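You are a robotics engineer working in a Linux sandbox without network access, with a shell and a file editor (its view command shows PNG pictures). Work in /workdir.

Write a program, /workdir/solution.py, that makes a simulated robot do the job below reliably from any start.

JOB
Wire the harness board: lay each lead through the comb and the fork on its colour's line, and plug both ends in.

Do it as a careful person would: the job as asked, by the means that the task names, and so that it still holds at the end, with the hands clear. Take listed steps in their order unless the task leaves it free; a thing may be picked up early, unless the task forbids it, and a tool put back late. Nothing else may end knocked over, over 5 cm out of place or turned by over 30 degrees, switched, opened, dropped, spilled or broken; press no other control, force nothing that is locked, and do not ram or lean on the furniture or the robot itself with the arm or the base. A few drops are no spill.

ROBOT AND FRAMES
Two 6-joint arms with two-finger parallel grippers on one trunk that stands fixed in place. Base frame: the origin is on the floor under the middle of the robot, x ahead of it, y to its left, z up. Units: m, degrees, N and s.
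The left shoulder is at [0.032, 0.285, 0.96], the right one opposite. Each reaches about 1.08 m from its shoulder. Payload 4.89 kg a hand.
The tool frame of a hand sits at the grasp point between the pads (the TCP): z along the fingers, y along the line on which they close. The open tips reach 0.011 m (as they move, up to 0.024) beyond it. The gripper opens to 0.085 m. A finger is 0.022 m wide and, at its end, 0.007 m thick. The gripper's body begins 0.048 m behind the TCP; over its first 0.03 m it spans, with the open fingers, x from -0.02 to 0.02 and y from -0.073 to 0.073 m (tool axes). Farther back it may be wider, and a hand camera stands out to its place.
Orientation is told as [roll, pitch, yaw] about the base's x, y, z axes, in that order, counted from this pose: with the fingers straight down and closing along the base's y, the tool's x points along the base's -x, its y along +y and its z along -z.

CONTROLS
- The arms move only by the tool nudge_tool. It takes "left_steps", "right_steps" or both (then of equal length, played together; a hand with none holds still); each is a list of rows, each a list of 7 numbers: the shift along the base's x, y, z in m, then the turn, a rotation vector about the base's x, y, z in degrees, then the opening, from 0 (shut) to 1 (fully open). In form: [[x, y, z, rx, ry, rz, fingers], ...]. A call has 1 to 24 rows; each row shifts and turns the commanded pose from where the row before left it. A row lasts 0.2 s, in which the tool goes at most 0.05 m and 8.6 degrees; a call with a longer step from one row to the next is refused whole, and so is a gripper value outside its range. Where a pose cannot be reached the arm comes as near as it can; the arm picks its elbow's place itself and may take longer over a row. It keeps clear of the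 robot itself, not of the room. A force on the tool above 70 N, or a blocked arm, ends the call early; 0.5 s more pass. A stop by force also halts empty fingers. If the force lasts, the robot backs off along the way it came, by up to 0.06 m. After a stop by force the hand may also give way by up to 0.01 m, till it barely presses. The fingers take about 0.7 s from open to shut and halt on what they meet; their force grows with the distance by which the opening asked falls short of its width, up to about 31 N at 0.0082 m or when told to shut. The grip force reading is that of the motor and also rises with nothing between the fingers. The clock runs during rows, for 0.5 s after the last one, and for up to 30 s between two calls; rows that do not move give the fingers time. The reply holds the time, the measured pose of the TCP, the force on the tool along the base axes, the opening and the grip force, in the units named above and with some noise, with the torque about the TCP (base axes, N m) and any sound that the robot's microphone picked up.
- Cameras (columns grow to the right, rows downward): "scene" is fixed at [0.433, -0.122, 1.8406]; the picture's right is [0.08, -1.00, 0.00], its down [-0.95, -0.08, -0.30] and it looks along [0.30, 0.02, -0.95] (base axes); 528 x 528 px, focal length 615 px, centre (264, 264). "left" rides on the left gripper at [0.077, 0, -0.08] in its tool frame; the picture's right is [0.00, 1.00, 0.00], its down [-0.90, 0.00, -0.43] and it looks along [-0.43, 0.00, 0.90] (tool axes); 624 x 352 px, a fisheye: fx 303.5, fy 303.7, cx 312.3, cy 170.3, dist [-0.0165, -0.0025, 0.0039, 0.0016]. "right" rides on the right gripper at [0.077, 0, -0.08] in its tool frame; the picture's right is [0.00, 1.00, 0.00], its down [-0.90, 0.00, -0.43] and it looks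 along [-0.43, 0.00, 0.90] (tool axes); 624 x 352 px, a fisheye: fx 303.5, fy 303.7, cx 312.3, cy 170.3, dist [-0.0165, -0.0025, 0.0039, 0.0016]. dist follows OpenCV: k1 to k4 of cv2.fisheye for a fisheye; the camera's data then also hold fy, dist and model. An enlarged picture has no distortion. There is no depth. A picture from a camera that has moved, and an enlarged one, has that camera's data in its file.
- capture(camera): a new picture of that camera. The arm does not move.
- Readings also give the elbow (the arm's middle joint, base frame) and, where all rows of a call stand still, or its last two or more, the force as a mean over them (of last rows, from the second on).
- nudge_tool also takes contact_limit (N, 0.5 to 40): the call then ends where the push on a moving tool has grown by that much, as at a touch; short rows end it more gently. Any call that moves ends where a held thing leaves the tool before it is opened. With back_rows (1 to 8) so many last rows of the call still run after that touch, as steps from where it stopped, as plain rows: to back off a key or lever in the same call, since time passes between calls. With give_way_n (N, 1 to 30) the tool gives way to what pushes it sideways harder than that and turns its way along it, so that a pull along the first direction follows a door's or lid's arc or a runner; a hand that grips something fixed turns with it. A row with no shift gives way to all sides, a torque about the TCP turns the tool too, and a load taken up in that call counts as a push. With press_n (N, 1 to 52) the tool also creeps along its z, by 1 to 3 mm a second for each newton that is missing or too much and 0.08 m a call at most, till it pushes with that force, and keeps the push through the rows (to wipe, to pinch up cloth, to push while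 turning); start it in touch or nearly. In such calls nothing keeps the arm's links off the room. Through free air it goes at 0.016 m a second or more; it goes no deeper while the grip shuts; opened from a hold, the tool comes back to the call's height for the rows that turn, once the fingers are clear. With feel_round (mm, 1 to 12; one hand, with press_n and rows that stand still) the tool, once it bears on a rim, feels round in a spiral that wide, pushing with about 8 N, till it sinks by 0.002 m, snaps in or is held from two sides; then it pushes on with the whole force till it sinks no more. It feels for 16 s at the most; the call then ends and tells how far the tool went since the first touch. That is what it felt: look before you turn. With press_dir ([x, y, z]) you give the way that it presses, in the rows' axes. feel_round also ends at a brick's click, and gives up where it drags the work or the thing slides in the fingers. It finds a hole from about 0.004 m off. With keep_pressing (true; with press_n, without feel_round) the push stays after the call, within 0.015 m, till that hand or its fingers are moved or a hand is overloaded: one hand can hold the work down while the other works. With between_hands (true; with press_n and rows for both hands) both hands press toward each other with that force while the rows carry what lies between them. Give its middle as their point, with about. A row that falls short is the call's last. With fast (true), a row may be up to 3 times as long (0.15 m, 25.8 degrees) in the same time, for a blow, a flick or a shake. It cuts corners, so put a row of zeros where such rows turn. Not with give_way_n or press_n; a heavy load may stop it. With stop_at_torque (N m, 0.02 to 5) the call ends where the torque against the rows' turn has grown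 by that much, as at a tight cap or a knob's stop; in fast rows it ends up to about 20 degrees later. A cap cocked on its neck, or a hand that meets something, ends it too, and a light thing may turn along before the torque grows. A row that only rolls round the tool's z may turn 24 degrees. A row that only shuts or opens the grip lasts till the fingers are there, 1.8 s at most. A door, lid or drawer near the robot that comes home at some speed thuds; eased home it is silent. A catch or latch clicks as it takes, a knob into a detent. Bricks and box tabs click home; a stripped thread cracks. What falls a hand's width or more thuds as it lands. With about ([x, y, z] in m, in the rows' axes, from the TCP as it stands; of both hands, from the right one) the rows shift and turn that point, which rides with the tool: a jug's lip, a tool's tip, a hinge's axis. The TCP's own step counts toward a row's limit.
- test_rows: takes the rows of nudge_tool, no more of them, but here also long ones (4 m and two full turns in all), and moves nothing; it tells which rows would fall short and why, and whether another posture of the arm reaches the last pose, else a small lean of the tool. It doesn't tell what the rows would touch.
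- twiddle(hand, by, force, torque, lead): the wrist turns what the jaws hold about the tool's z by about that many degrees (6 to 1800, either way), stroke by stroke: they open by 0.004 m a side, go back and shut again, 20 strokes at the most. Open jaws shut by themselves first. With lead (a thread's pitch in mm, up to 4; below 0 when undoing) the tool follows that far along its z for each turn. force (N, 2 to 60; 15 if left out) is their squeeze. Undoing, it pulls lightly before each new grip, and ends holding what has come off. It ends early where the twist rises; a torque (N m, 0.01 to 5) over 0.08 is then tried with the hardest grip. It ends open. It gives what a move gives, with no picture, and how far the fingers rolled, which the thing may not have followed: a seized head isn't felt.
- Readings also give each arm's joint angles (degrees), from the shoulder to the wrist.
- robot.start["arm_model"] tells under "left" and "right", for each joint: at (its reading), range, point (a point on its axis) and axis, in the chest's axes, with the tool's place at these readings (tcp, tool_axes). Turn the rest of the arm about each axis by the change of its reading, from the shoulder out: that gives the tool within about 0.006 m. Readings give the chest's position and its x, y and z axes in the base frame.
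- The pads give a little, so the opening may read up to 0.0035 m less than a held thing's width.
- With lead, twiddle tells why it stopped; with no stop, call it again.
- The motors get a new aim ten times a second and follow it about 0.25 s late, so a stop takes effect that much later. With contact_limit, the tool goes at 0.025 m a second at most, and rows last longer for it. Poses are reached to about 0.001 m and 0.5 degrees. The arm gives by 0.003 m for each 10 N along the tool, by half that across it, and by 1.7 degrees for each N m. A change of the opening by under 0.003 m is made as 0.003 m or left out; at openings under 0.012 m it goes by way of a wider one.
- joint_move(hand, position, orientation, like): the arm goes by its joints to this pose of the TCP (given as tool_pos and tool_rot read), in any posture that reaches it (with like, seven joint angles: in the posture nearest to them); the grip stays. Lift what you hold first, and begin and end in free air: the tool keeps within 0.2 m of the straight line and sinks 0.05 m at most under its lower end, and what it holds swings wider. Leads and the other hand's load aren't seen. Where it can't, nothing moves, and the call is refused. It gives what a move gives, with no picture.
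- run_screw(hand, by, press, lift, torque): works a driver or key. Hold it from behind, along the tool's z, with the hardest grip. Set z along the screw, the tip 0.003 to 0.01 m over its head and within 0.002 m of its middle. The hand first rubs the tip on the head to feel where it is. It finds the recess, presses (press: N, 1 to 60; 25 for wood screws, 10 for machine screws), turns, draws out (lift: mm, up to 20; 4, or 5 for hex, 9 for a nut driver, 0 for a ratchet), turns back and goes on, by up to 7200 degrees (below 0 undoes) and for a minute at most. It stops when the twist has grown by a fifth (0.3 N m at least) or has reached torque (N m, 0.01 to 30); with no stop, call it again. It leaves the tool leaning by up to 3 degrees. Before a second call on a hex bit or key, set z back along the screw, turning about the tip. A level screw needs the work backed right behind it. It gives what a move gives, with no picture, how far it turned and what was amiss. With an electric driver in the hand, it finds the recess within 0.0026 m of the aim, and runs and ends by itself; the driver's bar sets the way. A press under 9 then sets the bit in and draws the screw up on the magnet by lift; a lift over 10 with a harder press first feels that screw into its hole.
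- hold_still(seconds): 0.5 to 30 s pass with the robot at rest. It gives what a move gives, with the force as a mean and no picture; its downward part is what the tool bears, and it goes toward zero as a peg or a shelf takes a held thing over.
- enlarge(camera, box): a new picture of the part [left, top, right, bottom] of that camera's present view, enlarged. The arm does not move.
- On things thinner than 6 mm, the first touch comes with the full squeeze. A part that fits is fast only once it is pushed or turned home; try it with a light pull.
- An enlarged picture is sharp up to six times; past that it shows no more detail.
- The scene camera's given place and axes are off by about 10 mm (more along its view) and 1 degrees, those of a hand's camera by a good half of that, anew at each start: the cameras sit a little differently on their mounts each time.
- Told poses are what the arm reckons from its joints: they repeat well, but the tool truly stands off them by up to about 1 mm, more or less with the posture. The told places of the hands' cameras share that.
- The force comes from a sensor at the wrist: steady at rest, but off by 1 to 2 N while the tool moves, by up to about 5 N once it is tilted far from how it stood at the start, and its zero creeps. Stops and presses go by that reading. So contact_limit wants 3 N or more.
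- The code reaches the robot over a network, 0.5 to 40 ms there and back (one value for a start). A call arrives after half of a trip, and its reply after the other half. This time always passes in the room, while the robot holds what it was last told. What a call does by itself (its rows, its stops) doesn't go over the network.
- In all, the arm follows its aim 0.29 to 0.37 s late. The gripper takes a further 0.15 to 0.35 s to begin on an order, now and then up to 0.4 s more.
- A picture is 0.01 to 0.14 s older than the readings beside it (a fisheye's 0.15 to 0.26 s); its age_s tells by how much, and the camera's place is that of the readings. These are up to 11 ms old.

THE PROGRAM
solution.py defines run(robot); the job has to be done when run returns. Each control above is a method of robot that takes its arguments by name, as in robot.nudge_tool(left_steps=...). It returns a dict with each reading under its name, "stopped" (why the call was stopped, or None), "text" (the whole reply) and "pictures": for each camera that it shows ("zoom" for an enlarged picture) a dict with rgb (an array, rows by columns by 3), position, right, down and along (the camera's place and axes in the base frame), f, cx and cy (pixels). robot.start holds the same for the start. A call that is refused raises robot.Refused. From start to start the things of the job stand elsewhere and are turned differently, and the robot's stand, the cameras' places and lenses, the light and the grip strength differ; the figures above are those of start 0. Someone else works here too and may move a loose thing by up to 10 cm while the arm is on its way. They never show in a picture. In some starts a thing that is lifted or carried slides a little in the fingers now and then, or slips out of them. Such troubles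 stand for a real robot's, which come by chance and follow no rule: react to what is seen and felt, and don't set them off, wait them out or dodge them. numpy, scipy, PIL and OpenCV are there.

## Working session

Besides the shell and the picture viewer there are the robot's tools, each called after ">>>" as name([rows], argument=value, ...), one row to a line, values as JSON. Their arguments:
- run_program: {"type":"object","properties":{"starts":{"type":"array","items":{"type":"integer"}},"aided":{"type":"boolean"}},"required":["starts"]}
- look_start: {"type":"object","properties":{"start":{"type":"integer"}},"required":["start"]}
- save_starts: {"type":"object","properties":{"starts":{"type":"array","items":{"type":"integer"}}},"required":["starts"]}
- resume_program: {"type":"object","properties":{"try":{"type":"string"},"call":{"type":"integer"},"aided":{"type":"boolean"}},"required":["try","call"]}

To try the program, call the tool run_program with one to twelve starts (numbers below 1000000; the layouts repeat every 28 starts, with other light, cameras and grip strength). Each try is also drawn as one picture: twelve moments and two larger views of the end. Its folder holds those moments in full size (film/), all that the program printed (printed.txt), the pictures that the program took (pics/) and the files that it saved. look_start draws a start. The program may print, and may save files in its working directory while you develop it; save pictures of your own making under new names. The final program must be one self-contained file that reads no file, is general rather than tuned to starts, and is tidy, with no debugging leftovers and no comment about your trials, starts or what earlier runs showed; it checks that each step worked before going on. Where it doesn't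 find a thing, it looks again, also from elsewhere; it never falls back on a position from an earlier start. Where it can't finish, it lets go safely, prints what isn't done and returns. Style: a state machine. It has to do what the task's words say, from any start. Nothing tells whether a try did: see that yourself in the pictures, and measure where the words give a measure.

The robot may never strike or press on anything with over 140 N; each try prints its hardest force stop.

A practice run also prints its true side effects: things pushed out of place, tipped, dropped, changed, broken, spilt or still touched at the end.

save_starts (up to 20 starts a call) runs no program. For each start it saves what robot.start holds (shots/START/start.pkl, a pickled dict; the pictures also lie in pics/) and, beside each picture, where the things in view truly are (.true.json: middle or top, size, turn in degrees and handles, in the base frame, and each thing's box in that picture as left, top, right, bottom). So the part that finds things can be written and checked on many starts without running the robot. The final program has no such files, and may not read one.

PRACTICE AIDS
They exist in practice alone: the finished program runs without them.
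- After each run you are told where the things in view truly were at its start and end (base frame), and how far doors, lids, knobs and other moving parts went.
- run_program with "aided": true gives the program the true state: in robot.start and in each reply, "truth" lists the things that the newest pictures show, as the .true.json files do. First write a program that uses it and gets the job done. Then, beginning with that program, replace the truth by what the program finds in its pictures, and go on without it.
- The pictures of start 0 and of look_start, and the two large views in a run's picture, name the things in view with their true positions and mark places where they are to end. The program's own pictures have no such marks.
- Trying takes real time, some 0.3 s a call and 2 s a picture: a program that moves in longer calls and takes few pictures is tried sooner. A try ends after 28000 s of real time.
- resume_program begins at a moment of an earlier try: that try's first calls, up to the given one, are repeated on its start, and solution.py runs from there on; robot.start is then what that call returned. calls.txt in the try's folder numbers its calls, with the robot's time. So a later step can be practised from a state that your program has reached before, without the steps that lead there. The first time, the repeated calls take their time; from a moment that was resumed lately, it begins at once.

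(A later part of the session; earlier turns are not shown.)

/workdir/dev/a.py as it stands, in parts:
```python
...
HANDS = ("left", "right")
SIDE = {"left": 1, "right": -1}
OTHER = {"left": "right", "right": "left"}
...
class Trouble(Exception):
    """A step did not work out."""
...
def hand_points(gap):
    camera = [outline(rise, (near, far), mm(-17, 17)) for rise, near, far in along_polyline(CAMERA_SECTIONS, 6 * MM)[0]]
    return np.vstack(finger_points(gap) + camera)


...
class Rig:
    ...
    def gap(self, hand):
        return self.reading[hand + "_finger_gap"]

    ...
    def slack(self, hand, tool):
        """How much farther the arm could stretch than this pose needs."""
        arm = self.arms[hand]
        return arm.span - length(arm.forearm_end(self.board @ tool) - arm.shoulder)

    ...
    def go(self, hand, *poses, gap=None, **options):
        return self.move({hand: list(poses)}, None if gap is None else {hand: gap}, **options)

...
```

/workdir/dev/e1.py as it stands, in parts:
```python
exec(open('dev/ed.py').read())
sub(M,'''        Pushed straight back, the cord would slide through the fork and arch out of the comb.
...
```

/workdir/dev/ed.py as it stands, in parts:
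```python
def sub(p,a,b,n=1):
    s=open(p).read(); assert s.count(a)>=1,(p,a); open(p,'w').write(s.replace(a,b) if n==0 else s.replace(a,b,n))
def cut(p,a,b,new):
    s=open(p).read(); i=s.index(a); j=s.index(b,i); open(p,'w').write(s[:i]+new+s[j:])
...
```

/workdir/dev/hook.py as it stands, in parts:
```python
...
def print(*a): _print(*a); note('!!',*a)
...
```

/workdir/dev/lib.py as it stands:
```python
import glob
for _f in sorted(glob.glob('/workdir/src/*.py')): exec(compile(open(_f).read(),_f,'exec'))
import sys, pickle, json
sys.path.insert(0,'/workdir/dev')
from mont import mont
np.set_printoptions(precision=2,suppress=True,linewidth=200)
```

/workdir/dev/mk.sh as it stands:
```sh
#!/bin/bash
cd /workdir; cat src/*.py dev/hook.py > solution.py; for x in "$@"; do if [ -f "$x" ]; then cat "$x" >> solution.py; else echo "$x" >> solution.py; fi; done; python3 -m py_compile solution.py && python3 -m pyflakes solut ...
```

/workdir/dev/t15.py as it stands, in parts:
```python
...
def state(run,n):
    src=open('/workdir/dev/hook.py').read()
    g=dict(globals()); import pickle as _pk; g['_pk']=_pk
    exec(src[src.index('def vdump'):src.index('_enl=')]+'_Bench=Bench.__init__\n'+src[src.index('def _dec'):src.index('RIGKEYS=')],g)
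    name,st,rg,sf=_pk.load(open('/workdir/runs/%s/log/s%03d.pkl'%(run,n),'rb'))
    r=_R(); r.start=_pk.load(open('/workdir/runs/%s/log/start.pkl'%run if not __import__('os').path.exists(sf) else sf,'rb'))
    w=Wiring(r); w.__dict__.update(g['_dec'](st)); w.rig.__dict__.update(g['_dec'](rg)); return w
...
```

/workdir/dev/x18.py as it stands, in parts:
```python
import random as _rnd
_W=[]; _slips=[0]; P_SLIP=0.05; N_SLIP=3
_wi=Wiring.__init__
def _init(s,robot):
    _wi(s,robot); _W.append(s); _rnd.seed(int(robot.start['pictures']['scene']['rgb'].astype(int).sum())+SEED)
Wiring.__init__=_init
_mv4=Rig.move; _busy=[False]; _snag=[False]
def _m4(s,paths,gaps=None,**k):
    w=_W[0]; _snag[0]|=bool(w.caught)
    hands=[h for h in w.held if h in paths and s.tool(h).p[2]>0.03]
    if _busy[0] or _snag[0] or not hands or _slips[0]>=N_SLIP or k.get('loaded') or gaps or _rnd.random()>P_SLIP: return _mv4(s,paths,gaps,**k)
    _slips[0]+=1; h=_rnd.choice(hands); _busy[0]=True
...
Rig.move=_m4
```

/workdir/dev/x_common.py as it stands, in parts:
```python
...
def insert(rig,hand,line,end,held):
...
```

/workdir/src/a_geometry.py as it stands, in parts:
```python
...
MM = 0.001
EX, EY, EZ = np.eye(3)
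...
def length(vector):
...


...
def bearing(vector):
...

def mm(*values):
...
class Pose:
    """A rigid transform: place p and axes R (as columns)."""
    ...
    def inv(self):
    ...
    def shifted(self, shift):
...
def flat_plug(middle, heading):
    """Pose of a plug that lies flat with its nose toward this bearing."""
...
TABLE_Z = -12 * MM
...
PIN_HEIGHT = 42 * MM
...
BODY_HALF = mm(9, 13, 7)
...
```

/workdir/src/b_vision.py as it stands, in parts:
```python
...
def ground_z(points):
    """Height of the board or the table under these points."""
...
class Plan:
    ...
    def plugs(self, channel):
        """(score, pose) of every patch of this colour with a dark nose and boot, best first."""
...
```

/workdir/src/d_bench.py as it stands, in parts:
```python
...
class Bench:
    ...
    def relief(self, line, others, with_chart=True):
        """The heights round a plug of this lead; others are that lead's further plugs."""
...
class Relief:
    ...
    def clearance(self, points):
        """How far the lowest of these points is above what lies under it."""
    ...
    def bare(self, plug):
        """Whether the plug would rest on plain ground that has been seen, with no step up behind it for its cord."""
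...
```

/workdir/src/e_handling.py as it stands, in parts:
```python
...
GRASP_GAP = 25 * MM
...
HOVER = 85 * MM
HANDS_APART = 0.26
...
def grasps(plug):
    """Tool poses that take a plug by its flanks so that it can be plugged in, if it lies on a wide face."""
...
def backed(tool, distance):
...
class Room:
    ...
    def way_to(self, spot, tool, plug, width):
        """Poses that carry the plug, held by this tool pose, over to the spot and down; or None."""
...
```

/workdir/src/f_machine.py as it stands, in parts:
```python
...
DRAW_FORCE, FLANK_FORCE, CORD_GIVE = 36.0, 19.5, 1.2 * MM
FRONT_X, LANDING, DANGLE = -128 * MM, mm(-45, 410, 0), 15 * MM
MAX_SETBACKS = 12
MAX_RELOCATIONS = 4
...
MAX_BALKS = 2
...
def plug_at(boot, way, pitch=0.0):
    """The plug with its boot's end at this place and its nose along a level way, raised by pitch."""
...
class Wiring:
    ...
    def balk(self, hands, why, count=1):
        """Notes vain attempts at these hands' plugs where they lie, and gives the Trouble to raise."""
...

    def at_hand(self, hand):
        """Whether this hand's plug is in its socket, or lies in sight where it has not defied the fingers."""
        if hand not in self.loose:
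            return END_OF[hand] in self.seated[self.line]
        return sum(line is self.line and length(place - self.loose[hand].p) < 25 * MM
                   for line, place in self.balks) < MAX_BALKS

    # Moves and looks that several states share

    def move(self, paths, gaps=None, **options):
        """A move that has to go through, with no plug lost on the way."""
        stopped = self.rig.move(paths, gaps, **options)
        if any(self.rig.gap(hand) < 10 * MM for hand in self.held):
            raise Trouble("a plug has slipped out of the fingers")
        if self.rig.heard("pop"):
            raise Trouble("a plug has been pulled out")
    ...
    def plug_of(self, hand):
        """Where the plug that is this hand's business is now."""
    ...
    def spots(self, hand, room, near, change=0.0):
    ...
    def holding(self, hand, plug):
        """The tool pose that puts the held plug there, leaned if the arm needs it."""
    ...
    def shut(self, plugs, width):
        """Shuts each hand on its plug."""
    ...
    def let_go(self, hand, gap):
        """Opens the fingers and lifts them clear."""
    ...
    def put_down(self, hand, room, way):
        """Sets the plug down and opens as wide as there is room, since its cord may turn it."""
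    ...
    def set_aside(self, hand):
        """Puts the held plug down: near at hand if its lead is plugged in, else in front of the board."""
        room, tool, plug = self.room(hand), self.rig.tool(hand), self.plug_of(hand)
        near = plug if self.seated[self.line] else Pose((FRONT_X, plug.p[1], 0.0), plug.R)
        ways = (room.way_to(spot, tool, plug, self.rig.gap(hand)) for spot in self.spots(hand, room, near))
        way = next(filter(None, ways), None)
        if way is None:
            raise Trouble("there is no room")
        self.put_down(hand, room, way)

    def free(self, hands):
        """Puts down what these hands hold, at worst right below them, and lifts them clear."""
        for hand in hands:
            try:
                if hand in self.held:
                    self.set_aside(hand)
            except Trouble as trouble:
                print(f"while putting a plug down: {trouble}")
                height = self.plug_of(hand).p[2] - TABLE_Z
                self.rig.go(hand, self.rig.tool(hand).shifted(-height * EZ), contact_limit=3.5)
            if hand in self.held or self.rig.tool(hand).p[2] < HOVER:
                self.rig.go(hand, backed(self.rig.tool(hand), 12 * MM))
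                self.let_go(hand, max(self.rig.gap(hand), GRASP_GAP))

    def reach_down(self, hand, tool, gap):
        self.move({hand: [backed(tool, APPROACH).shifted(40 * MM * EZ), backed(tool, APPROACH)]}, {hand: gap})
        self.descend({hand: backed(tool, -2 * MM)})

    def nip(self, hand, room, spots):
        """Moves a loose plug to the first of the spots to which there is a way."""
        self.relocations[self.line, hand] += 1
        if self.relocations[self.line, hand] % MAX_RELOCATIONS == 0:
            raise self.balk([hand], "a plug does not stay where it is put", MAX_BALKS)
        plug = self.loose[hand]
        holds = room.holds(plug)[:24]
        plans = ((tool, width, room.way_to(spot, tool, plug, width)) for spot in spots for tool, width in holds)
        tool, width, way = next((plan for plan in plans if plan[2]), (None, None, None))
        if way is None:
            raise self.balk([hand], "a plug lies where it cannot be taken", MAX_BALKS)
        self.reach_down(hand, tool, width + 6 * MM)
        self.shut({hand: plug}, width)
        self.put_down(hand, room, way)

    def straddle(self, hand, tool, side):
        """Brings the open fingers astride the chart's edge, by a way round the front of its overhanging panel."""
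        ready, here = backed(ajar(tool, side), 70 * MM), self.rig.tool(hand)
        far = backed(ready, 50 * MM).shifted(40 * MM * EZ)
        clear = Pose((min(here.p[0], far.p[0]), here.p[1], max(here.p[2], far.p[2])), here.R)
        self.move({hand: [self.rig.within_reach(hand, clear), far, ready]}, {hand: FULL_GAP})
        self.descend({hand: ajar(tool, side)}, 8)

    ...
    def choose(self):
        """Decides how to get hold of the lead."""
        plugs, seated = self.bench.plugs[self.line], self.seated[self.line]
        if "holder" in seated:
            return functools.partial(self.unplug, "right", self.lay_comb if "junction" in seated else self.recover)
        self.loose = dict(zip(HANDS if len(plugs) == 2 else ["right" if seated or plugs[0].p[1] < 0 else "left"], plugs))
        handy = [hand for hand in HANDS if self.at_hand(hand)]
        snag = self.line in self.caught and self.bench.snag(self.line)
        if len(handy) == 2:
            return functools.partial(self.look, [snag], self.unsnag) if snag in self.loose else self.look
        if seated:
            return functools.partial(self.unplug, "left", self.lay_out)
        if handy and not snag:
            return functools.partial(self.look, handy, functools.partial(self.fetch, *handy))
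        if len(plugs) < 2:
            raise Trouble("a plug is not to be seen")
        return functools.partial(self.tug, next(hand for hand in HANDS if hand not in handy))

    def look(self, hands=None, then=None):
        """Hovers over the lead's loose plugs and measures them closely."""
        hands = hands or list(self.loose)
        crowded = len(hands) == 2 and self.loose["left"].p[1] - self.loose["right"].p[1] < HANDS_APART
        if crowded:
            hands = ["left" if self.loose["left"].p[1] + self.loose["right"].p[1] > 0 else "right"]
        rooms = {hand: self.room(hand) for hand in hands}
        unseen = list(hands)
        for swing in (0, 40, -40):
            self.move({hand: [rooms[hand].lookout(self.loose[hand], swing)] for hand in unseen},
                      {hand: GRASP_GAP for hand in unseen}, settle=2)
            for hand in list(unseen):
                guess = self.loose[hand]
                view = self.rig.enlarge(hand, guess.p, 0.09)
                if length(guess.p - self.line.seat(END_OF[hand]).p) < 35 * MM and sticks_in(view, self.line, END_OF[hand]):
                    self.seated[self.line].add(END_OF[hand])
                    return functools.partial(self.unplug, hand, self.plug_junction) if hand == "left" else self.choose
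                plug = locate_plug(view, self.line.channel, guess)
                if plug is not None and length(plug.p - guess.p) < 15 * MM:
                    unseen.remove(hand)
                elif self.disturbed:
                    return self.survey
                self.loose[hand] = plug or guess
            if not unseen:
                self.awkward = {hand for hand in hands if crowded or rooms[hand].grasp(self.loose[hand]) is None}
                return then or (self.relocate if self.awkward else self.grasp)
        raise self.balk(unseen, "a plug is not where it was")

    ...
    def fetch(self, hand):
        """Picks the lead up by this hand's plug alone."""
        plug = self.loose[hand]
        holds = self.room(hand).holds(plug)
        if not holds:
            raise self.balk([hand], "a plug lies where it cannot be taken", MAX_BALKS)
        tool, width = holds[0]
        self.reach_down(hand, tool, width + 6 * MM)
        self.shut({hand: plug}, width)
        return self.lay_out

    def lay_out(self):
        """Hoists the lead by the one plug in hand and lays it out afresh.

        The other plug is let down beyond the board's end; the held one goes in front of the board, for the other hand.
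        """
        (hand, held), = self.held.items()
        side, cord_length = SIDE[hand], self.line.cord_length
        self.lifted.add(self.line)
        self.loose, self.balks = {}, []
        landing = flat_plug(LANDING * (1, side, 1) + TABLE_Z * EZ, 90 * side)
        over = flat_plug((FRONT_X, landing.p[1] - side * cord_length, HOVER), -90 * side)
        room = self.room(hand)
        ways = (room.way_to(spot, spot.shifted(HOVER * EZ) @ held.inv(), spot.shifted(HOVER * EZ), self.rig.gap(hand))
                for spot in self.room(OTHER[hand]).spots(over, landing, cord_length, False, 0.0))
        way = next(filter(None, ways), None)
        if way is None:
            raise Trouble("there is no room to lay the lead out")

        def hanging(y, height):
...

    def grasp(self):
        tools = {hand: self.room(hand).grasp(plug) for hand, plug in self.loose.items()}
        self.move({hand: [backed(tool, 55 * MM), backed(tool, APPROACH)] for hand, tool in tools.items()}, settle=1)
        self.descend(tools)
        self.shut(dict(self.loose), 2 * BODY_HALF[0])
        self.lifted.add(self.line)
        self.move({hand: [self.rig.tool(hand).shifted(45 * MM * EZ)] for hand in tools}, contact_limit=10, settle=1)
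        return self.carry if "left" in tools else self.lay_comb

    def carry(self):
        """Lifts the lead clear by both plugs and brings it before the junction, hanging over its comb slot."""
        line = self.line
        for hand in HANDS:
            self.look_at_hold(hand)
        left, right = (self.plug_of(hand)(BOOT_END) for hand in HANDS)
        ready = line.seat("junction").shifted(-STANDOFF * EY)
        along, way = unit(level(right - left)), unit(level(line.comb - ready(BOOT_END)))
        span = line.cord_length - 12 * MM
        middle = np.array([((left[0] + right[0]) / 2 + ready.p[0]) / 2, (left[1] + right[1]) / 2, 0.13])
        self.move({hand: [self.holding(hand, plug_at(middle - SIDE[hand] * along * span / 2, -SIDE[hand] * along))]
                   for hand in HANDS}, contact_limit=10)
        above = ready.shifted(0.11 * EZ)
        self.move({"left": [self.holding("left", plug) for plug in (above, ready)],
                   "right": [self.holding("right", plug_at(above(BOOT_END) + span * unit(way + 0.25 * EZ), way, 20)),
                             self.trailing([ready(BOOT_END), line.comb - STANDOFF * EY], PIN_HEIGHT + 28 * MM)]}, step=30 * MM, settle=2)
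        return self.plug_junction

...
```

View /workdir/view/a.png

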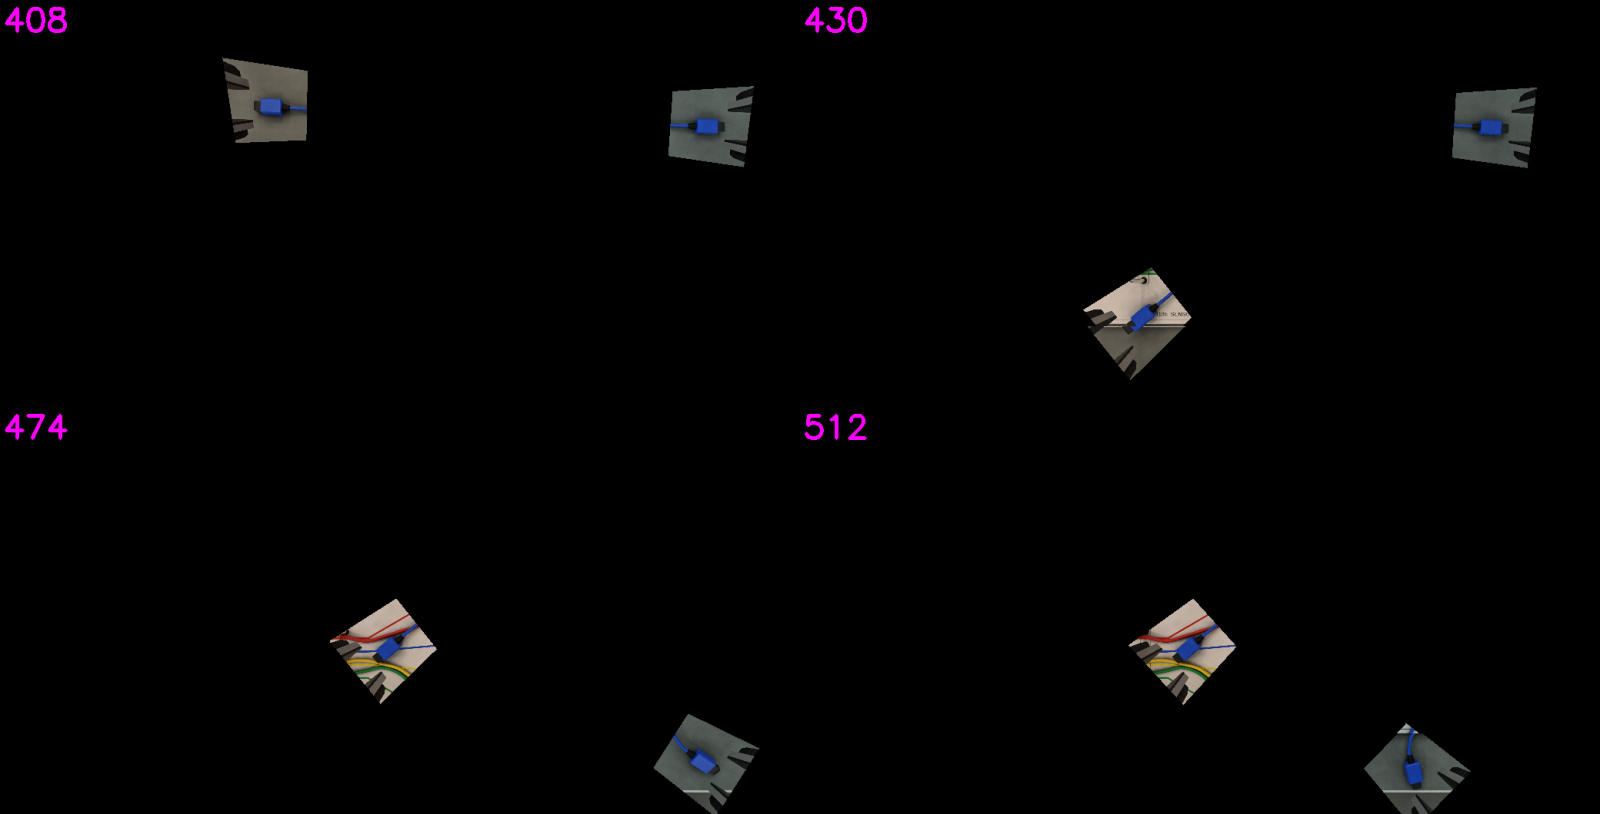

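```bash
cd /workdir; cat dev/t15.py | head -40; cat > /tmp/t.py <<'EOF'
import sys; sys.path.insert(0,'/workdir/dev')
exec(open('/workdir/dev/t15.py').read().split("if __name__")[0])
w=state('047_start7',411)
room=w.room('left'); plug=w.loose['left']
for s in list(w.spots('left',room,plug))[:6]: print(s.p*1e3,bearing(s.R[:,1]))
for y in (100,166,250,320):
  for x in range(70,150,6):
    s=flat_plug(np.array([x*MM,y*MM,ground_z(mm(x,y,0))+BODY_HALF[2]]),90); t=grasps(s)[0]
    print(y,x,'bare',room.relief.bare(s),'slack %.0f'%(1e3*min(w.rig.slack('left',t),w.rig.slack('left',backed(t,.05)))),'clear',[round(1e3*room.relief.clearance(t(hand_points(g))),1) for g in mm(25,33,49)])
EOF
python3 /tmp/t.py
```

```text
import sys; sys.path.insert(0,'/workdir/dev')
from lib import *
class _R:
    class Refused(Exception): pass
def state(run,n):
    src=open('/workdir/dev/hook.py').read()
    g=dict(globals()); import pickle as _pk; g['_pk']=_pk
    exec(src[src.index('def vdump'):src.index('_enl=')]+'_Bench=Bench.__init__\n'+src[src.index('def _dec'):src.index('RIGKEYS=')],g)
    name,st,rg,sf=_pk.load(open('/workdir/runs/%s/log/s%03d.pkl'%(run,n),'rb'))
    r=_R(); r.start=_pk.load(open('/workdir/runs/%s/log/start.pkl'%run if not __import__('os').path.exists(sf) else sf,'rb'))
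    w=Wiring(r); w.__dict__.update(g['_dec'](st)); w.rig.__dict__.update(g['_dec'](rg)); return w
def show(relief,pts=None,name='/workdir/view/a.png',box=None,scale=1):
    h=np.clip((relief.height+0.012)/0.06,0,1); img=cv2.applyColorMap((h*255).astype(np.uint8),cv2.COLORMAP_VIRIDIS)
    img=(0.6*img+0.4*relief.plan.rgb[...,::-1]).astype(np.uint8)
    img=cv2.resize(img,None,fx=scale,fy=scale,interpolation=cv2.INTER_NEAREST)
    if pts is not None:
        bad=pts[:,2]-relief._under(relief.height,pts)<0.3*MM
        for (u,v),b,z in zip(relief.plan.cells(pts),bad,pts[:,2]):
            if z<0.04: cv2.circle(img,(int((u+.5)*scale),int((v+.5)*scale)),1,(0,0,255) if b else (255,255,255),-1)
    if box is not None:
        c=(relief.plan.cells(np.array([box]))[0]*scale).astype(int); img=img[max(0,c[1]-300):c[1]+300,max(0,c[0]-400):c[0]+400]
    cv2.imwrite(name,img)
[-74.  56.   7.] 87.39992450212135
[-74.  56.   7.] 90.0
[-80.  56.   7.] 87.39992450212135
[-80.  56.   7.] 90.0
[-80.  44.   7.] 87.39992450212135
[-80.  44.   7.] 90.0
100 70 bare True slack 1 clear [-15.7, -20.2, -20.2]
100 76 bare True slack -4 clear [1.8, -15.7, -20.2]
100 82 bare True slack -10 clear [1.8, 1.8, -15.7]
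100 88 bare False slack -15 clear [1.8, 1.8, 1.8]
100 94 bare False slack -21 clear [1.8, 1.8, 1.8]
100 100 bare False slack -25 clear [-10.2, -10.2, -10.2]
100 106 bare False slack -30 clear [-10.2, -10.2, -10.2]
100 112 bare True slack -36 clear [-10.2, -10.2, -10.2]
100 118 bare True slack -42 clear [-5.7, -10.2, -10.2]
100 124 bare True slack -47 clear [1.8, -5.7, -10.2]
100 130 bare True slack -53 clear [1.8, 1.8, -5.7]
100 136 bare True slack -58 clear [1.8, 1.8, 1.8]
100 142 bare True slack -64 clear [1.8, 1.8, 1.8]
100 148 bare True slack -69 clear [1.8, 1.8, 1.8]
166 70 bare False slack 26 clear [-20.2, -20.2, -20.2]
166 76 bare False slack 20 clear [-20.2, -20.2, -20.2]
166 82 bare True slack 15 clear [-20.2, -20.2, -20.2]
166 88 bare False slack 9 clear [1.8, -15.7, -20.2]
166 94 bare False slack 4 clear [1.8, 1.8, -20.2]
166 100 bare False slack -1 clear [-10.2, -10.2, -10.2]
166 106 bare False slack -6 clear [-10.2, -10.2, -10.2]
166 112 bare True slack -12 clear [-10.2, -10.2, -10.2]
166 118 bare True slack -18 clear [-5.7, -10.2, -10.2]
166 124 bare True slack -23 clear [1.8, -5.7, -10.2]
166 130 bare True slack -29 clear [1.8, 1.8, -5.7]
166 136 bare True slack -35 clear [1.8, 1.8, 1.8]
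166 142 bare True slack -40 clear [1.8, 1.8, 1.8]
166 148 bare True slack -46 clear [1.8, 1.8, 1.8]
250 70 bare False slack 52 clear [-36.2, -36.2, -36.2]
250 76 bare False slack 46 clear [-36.2, -36.2, -36.2]
250 82 bare False slack 40 clear [-36.2, -36.2, -36.2]
250 88 bare False slack 34 clear [-36.2, -36.2, -36.2]
250 94 bare False slack 28 clear [-36.2, -36.2, -36.2]
250 100 bare False slack 24 clear [-48.2, -48.2, -48.2]
250 106 bare False slack 18 clear [-27.7, -43.7, -48.2]
250 112 bare True slack 12 clear [-10.2, -10.2, -48.2]
250 118 bare True slack 7 clear [-10.2, -10.2, -27.7]
250 124 bare True slack 1 clear [1.8, -10.2, -10.2]
250 130 bare True slack -5 clear [1.8, 1.8, -10.2]
250 136 bare True slack -11 clear [1.8, 1.8, 1.8]
250 142 bare True slack -17 clear [1.8, 1.8, 1.8]
250 148 bare True slack -23 clear [1.8, 1.8, 1.8]
320 70 bare False slack 69 clear [-10.2, -10.2, -10.2]
320 76 bare False slack 63 clear [-10.2, -10.2, -10.2]
320 82 bare False slack 57 clear [-10.2, -10.2, -10.2]
320 88 bare False slack 51 clear [-10.2, -10.2, -10.2]
320 94 bare False slack 45 clear [-10.2, -10.2, -10.2]
320 100 bare False slack 39 clear [-10.2, -10.2, -10.2]
320 106 bare False slack 33 clear [-10.2, -10.2, -10.2]
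320 112 bare True slack 27 clear [-10.2, -10.2, -10.2]
320 118 bare True slack 21 clear [-5.7, -10.2, -10.2]
320 124 bare True slack 15 clear [1.8, -5.7, -10.2]
320 130 bare True slack 9 clear [1.8, 1.8, -5.7]
320 136 bare True slack 3 clear [1.8, 1.8, 1.8]
320 142 bare True slack -3 clear [1.8, 1.8, 1.8]
320 148 bare True slack -8 clear [1.8, 1.8, 1.8]
```

```bash
cd /workdir; cat > /tmp/e2.py <<'EOF'
exec(open('dev/ed.py').read())
cut(M,'    def at_hand(self, hand):','    # Moves and looks','''    def defiant(self, plug):
        """Whether this loose plug has defied the fingers where it lies."""
        return sum(line is self.line and length(place - plug.p) < 25 * MM for line, place in self.balks) >= MAX_BALKS

''')
cut(M,'    def free(self, hands):','    def reach_down','''    def free(self, hands):
        """Puts down what these hands hold, at worst right below them, and lifts them clear."""
        if len(self.held) == 2:
            tools = {hand: self.rig.tool(hand) for hand in HANDS}
            self.rig.move({hand: [Pose((x, tool.p[1], max(tool.p[2], CARRY_Z)), tool.R) for x in (tool.p[0], FRONT_X)]
                           for hand, tool in tools.items()}, contact_limit=10)
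        for hand in hands:
            try:
                if hand in self.held:
                    self.set_aside(hand)
                elif self.rig.tool(hand).p[2] < HOVER:
                    self.rig.go(hand, backed(self.rig.tool(hand), 12 * MM))
                    self.let_go(hand, max(self.rig.gap(hand), GRASP_GAP))
            except Trouble as trouble:
                print(f"while freeing the {hand} hand: {trouble}")
            if hand in self.held:
                height = self.plug_of(hand).p[2] - TABLE_Z
                self.rig.go(hand, self.rig.tool(hand).shifted(-height * EZ), contact_limit=3.5)
                self.let_go(hand, self.rig.gap(hand) + 8 * MM)

''')
cut(M,'    def nip(self, hand, room, spots):','    def straddle','''    def pick(self, hand, room, spots):
        """Takes a loose plug so that it can be put on one of the spots, and gives the way there."""
        plug = self.loose[hand]
        holds = room.holds(plug)[:24]
        plans = ((tool, width, room.way_to(spot, tool, plug, width)) for spot in spots for tool, width in holds)
        tool, width, way = next((plan for plan in plans if plan[2]), (None, None, None))
        if way is None:
            raise self.balk([hand], "a plug lies where it cannot be taken", MAX_BALKS)
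        self.reach_down(hand, tool, width + 6 * MM)
        self.shut({hand: plug}, width)
        return way

    def nip(self, hand, room, spots):
        """Moves a loose plug to the first of the spots to which there is a way."""
        self.relocations[self.line, hand] += 1
        if self.relocations[self.line, hand] % MAX_RELOCATIONS == 0:
            raise self.balk([hand], "a plug does not stay where it is put", MAX_BALKS)
        self.put_down(hand, room, self.pick(hand, room, spots))

    def front_spots(self, hand):
        """Where this hand may leave its plug for the other hand when it lays the lead out."""
        side, room = SIDE[hand], self.room(OTHER[hand])
        landing = flat_plug(LANDING * (1, side, 1), 90 * side)
        for heading in (-90, -60, -30, 0, 30):
            near = flat_plug((FRONT_X, landing.p[1] - side * self.line.cord_length, TABLE_Z), heading * side)
            yield from itertools.islice(room.spots(near, landing, self.line.cord_length, False, 0.0), 6)

''')
cut(M,'        self.loose = dict(zip(HANDS if len(plugs) == 2','    def look(self','''        self.loose = dict(zip(HANDS[-len(plugs):], plugs))
        handy = [plug for plug in plugs if not self.defiant(plug)]
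        snag = self.line in self.caught and self.bench.snag(self.line)
        if snag in self.loose:
            return (functools.partial(self.tug, snag) if self.defiant(self.loose[snag])
                    else functools.partial(self.look, [snag], self.unsnag))
        if seated:
            return self.look if handy else functools.partial(self.unplug, "left", self.lay_out)
        if len(handy) == 2 and plugs[0].p[1] - plugs[1].p[1] > HANDS_APART:
            return self.look
        choices = handy or plugs
        plug = choices[self.setbacks[self.line] % len(choices)]
        hand = "left" if self.rig.board(plug.p)[1] > 0 else "right"
        self.loose = dict(zip((hand, OTHER[hand]), [plug] + [other for other in plugs if other is not plug]))
        if handy:
            return functools.partial(self.look, [hand], functools.partial(self.fetch, hand))
        if len(plugs) < 2:
            raise Trouble("a plug is not to be seen")
        return functools.partial(self.tug, hand)

''')
sub(M,'''        crowded = len(hands) == 2 and self.loose["left"].p[1] - self.loose["right"].p[1] < HANDS_APART
        if crowded:
            hands = ["left" if self.loose["left"].p[1] + self.loose["right"].p[1] > 0 else "right"]
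''','')
sub(M,'if crowded or rooms[hand].grasp','if rooms[hand].grasp')
cut(M,'''        plug = self.loose[hand]
        holds = self.room(hand).holds(plug)''','        return self.lay_out','''        self.pick(hand, self.room(hand), self.front_spots(hand))
''')
cut(M,'        landing = flat_plug(LANDING * (1, side, 1) + TABLE_Z','        way = next(filter(None, ways), None)\n        if way is None:\n            raise Trouble("there is no room to lay','''        room, landing = self.room(hand), LANDING * (1, side, 1)
        ways = (room.way_to(spot, spot.shifted(HOVER * EZ) @ held.inv(), spot.shifted(HOVER * EZ), self.rig.gap(hand))
                for spot in self.front_spots(hand))
''')
s=open(M).read(); i=s.index('    def lay_out'); j=s.index('    def grasp(self)')
open(M,'w').write(s[:i]+s[i:j].replace('landing.p[','landing[')+s[j:])
sub(M,'''        span = line.cord_length - 12 * MM
        middle = np.array([((left[0] + right[0]) / 2 + ready.p[0]) / 2, (left[1] + right[1]) / 2, 0.13])
        self.move({hand: [self.holding(hand, plug_at(middle - SIDE[hand] * along * span / 2, -SIDE[hand] * along))]
                   for hand in HANDS}, contact_limit=10)
''','''        apart, span = length(right - left), line.cord_length - 12 * MM
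        sag = math.sqrt(3 / 8 * apart * max(0.0, line.cord_length - apart))
        height = max(CARRY_Z, PIN_HEIGHT + 25 * MM + sag)
        middle = np.array([((left[0] + right[0]) / 2 + ready.p[0]) / 2, (left[1] + right[1]) / 2, height])
        self.move({hand: [self.holding(hand, self.plug_of(hand).shifted((height - boot[2]) * EZ)),
                          self.holding(hand, plug_at(middle - SIDE[hand] * along * span / 2, -SIDE[hand] * along))]
                   for hand, boot in zip(HANDS, (left, right))}, contact_limit=10)
''')
sub(M,'FRONT_X, LANDING, DANGLE =','CARRY_Z = 130 * MM\nFRONT_X, LANDING, DANGLE =')
EOF
python3 /tmp/e2.py; sed -n '/def choose/,/def unsnag/p;/def fetch/,/def grasp/p' src/f_machine.py; grep -n 'def __eq__\|class Pose' src/a_geometry.py
```

```text
    def choose(self):
        """Decides how to get hold of the lead."""
        plugs, seated = self.bench.plugs[self.line], self.seated[self.line]
        if "holder" in seated:
            return functools.partial(self.unplug, "right", self.lay_comb if "junction" in seated else self.recover)
        self.loose = dict(zip(HANDS[-len(plugs):], plugs))
        handy = [plug for plug in plugs if not self.defiant(plug)]
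        snag = self.line in self.caught and self.bench.snag(self.line)
        if snag in self.loose:
            return (functools.partial(self.tug, snag) if self.defiant(self.loose[snag])
                    else functools.partial(self.look, [snag], self.unsnag))
        if seated:
            return self.look if handy else functools.partial(self.unplug, "left", self.lay_out)
        if len(handy) == 2 and plugs[0].p[1] - plugs[1].p[1] > HANDS_APART:
            return self.look
        choices = handy or plugs
        plug = choices[self.setbacks[self.line] % len(choices)]
        hand = "left" if self.rig.board(plug.p)[1] > 0 else "right"
        self.loose = dict(zip((hand, OTHER[hand]), [plug] + [other for other in plugs if other is not plug]))
        if handy:
            return functools.partial(self.look, [hand], functools.partial(self.fetch, hand))
        if len(plugs) < 2:
            raise Trouble("a plug is not to be seen")
        return functools.partial(self.tug, hand)

    def look(self, hands=None, then=None):
        """Hovers over the lead's loose plugs and measures them closely."""
        hands = hands or list(self.loose)
        rooms = {hand: self.room(hand) for hand in hands}
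        unseen = list(hands)
        for swing in (0, 40, -40):
            self.move({hand: [rooms[hand].lookout(self.loose[hand], swing)] for hand in unseen},
                      {hand: GRASP_GAP for hand in unseen}, settle=2)
            for hand in list(unseen):
                guess = self.loose[hand]
                view = self.rig.enlarge(hand, guess.p, 0.09)
                if length(guess.p - self.line.seat(END_OF[hand]).p) < 35 * MM and sticks_in(view, self.line, END_OF[hand]):
                    self.seated[self.line].add(END_OF[hand])
                    return functools.partial(self.unplug, hand, self.plug_junction) if hand == "left" else self.choose
                plug = locate_plug(view, self.line.channel, guess)
                if plug is not None and length(plug.p - guess.p) < 15 * MM:
                    unseen.remove(hand)
                elif self.disturbed:
                    return self.survey
                self.loose[hand] = plug or guess
            if not unseen:
                self.awkward = {hand for hand in hands if rooms[hand].grasp(self.loose[hand]) is None}
                return then or (self.relocate if self.awkward else self.grasp)
        raise self.balk(unseen, "a plug is not where it was")

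    def unsnag(self):
    def fetch(self, hand):
        """Picks the lead up by this hand's plug alone."""
        self.pick(hand, self.room(hand), self.front_spots(hand))
        return self.lay_out

    def lay_out(self):
        """Hoists the lead by the one plug in hand and lays it out afresh.

        The other plug is let down beyond the board's end; the held one goes in front of the board, for the other hand.
        """
        (hand, held), = self.held.items()
        side, cord_length = SIDE[hand], self.line.cord_length
        self.lifted.add(self.line)
        self.loose, self.balks = {}, []
        room, landing = self.room(hand), LANDING * (1, side, 1)
        ways = (room.way_to(spot, spot.shifted(HOVER * EZ) @ held.inv(), spot.shifted(HOVER * EZ), self.rig.gap(hand))
                for spot in self.front_spots(hand))
        way = next(filter(None, ways), None)
        if way is None:
            raise Trouble("there is no room to lay the lead out")

        def hanging(y, height):
            """The tool pose from which the other plug's nose hangs at this height."""
            bend = np.array([landing[0], y, height + cord_length + DANGLE])
            return self.rig.within_reach(hand, way[-1].shifted(bend - (way[-1] @ held)(2 * BOOT_END)), bend)

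        self.park()
        self.move({hand: [backed(self.rig.tool(hand), APPROACH).shifted(40 * MM * EZ)]}, contact_limit=TAUT_FORCE)
        top, here = hanging(0.0, HOVER), self.rig.tool(hand)
        self.move({hand: [Pose(here.p + 0.2 * (top.p - here.p), top.R)]}, step=10 * MM)
        self.move({hand: [top]}, contact_limit=TAUT_FORCE)
        self.move({hand: [hanging(landing[1], HOVER)]}, step=15 * MM, settle=8)
        self.move({hand: [hanging(landing[1], TABLE_Z), hanging(landing[1] - side * 0.1, TABLE_Z - 0.07), way[2]]},
                  step=12 * MM)
        self.put_down(hand, room, way[2:])
        return self.survey

    def grasp(self):
63:class Pose:
```

```bash
cd /workdir; bash dev/mk.sh "SEED=0" dev/x18.py "ABORT=14" "TMAX=1500"
```

```text
(no output)
```

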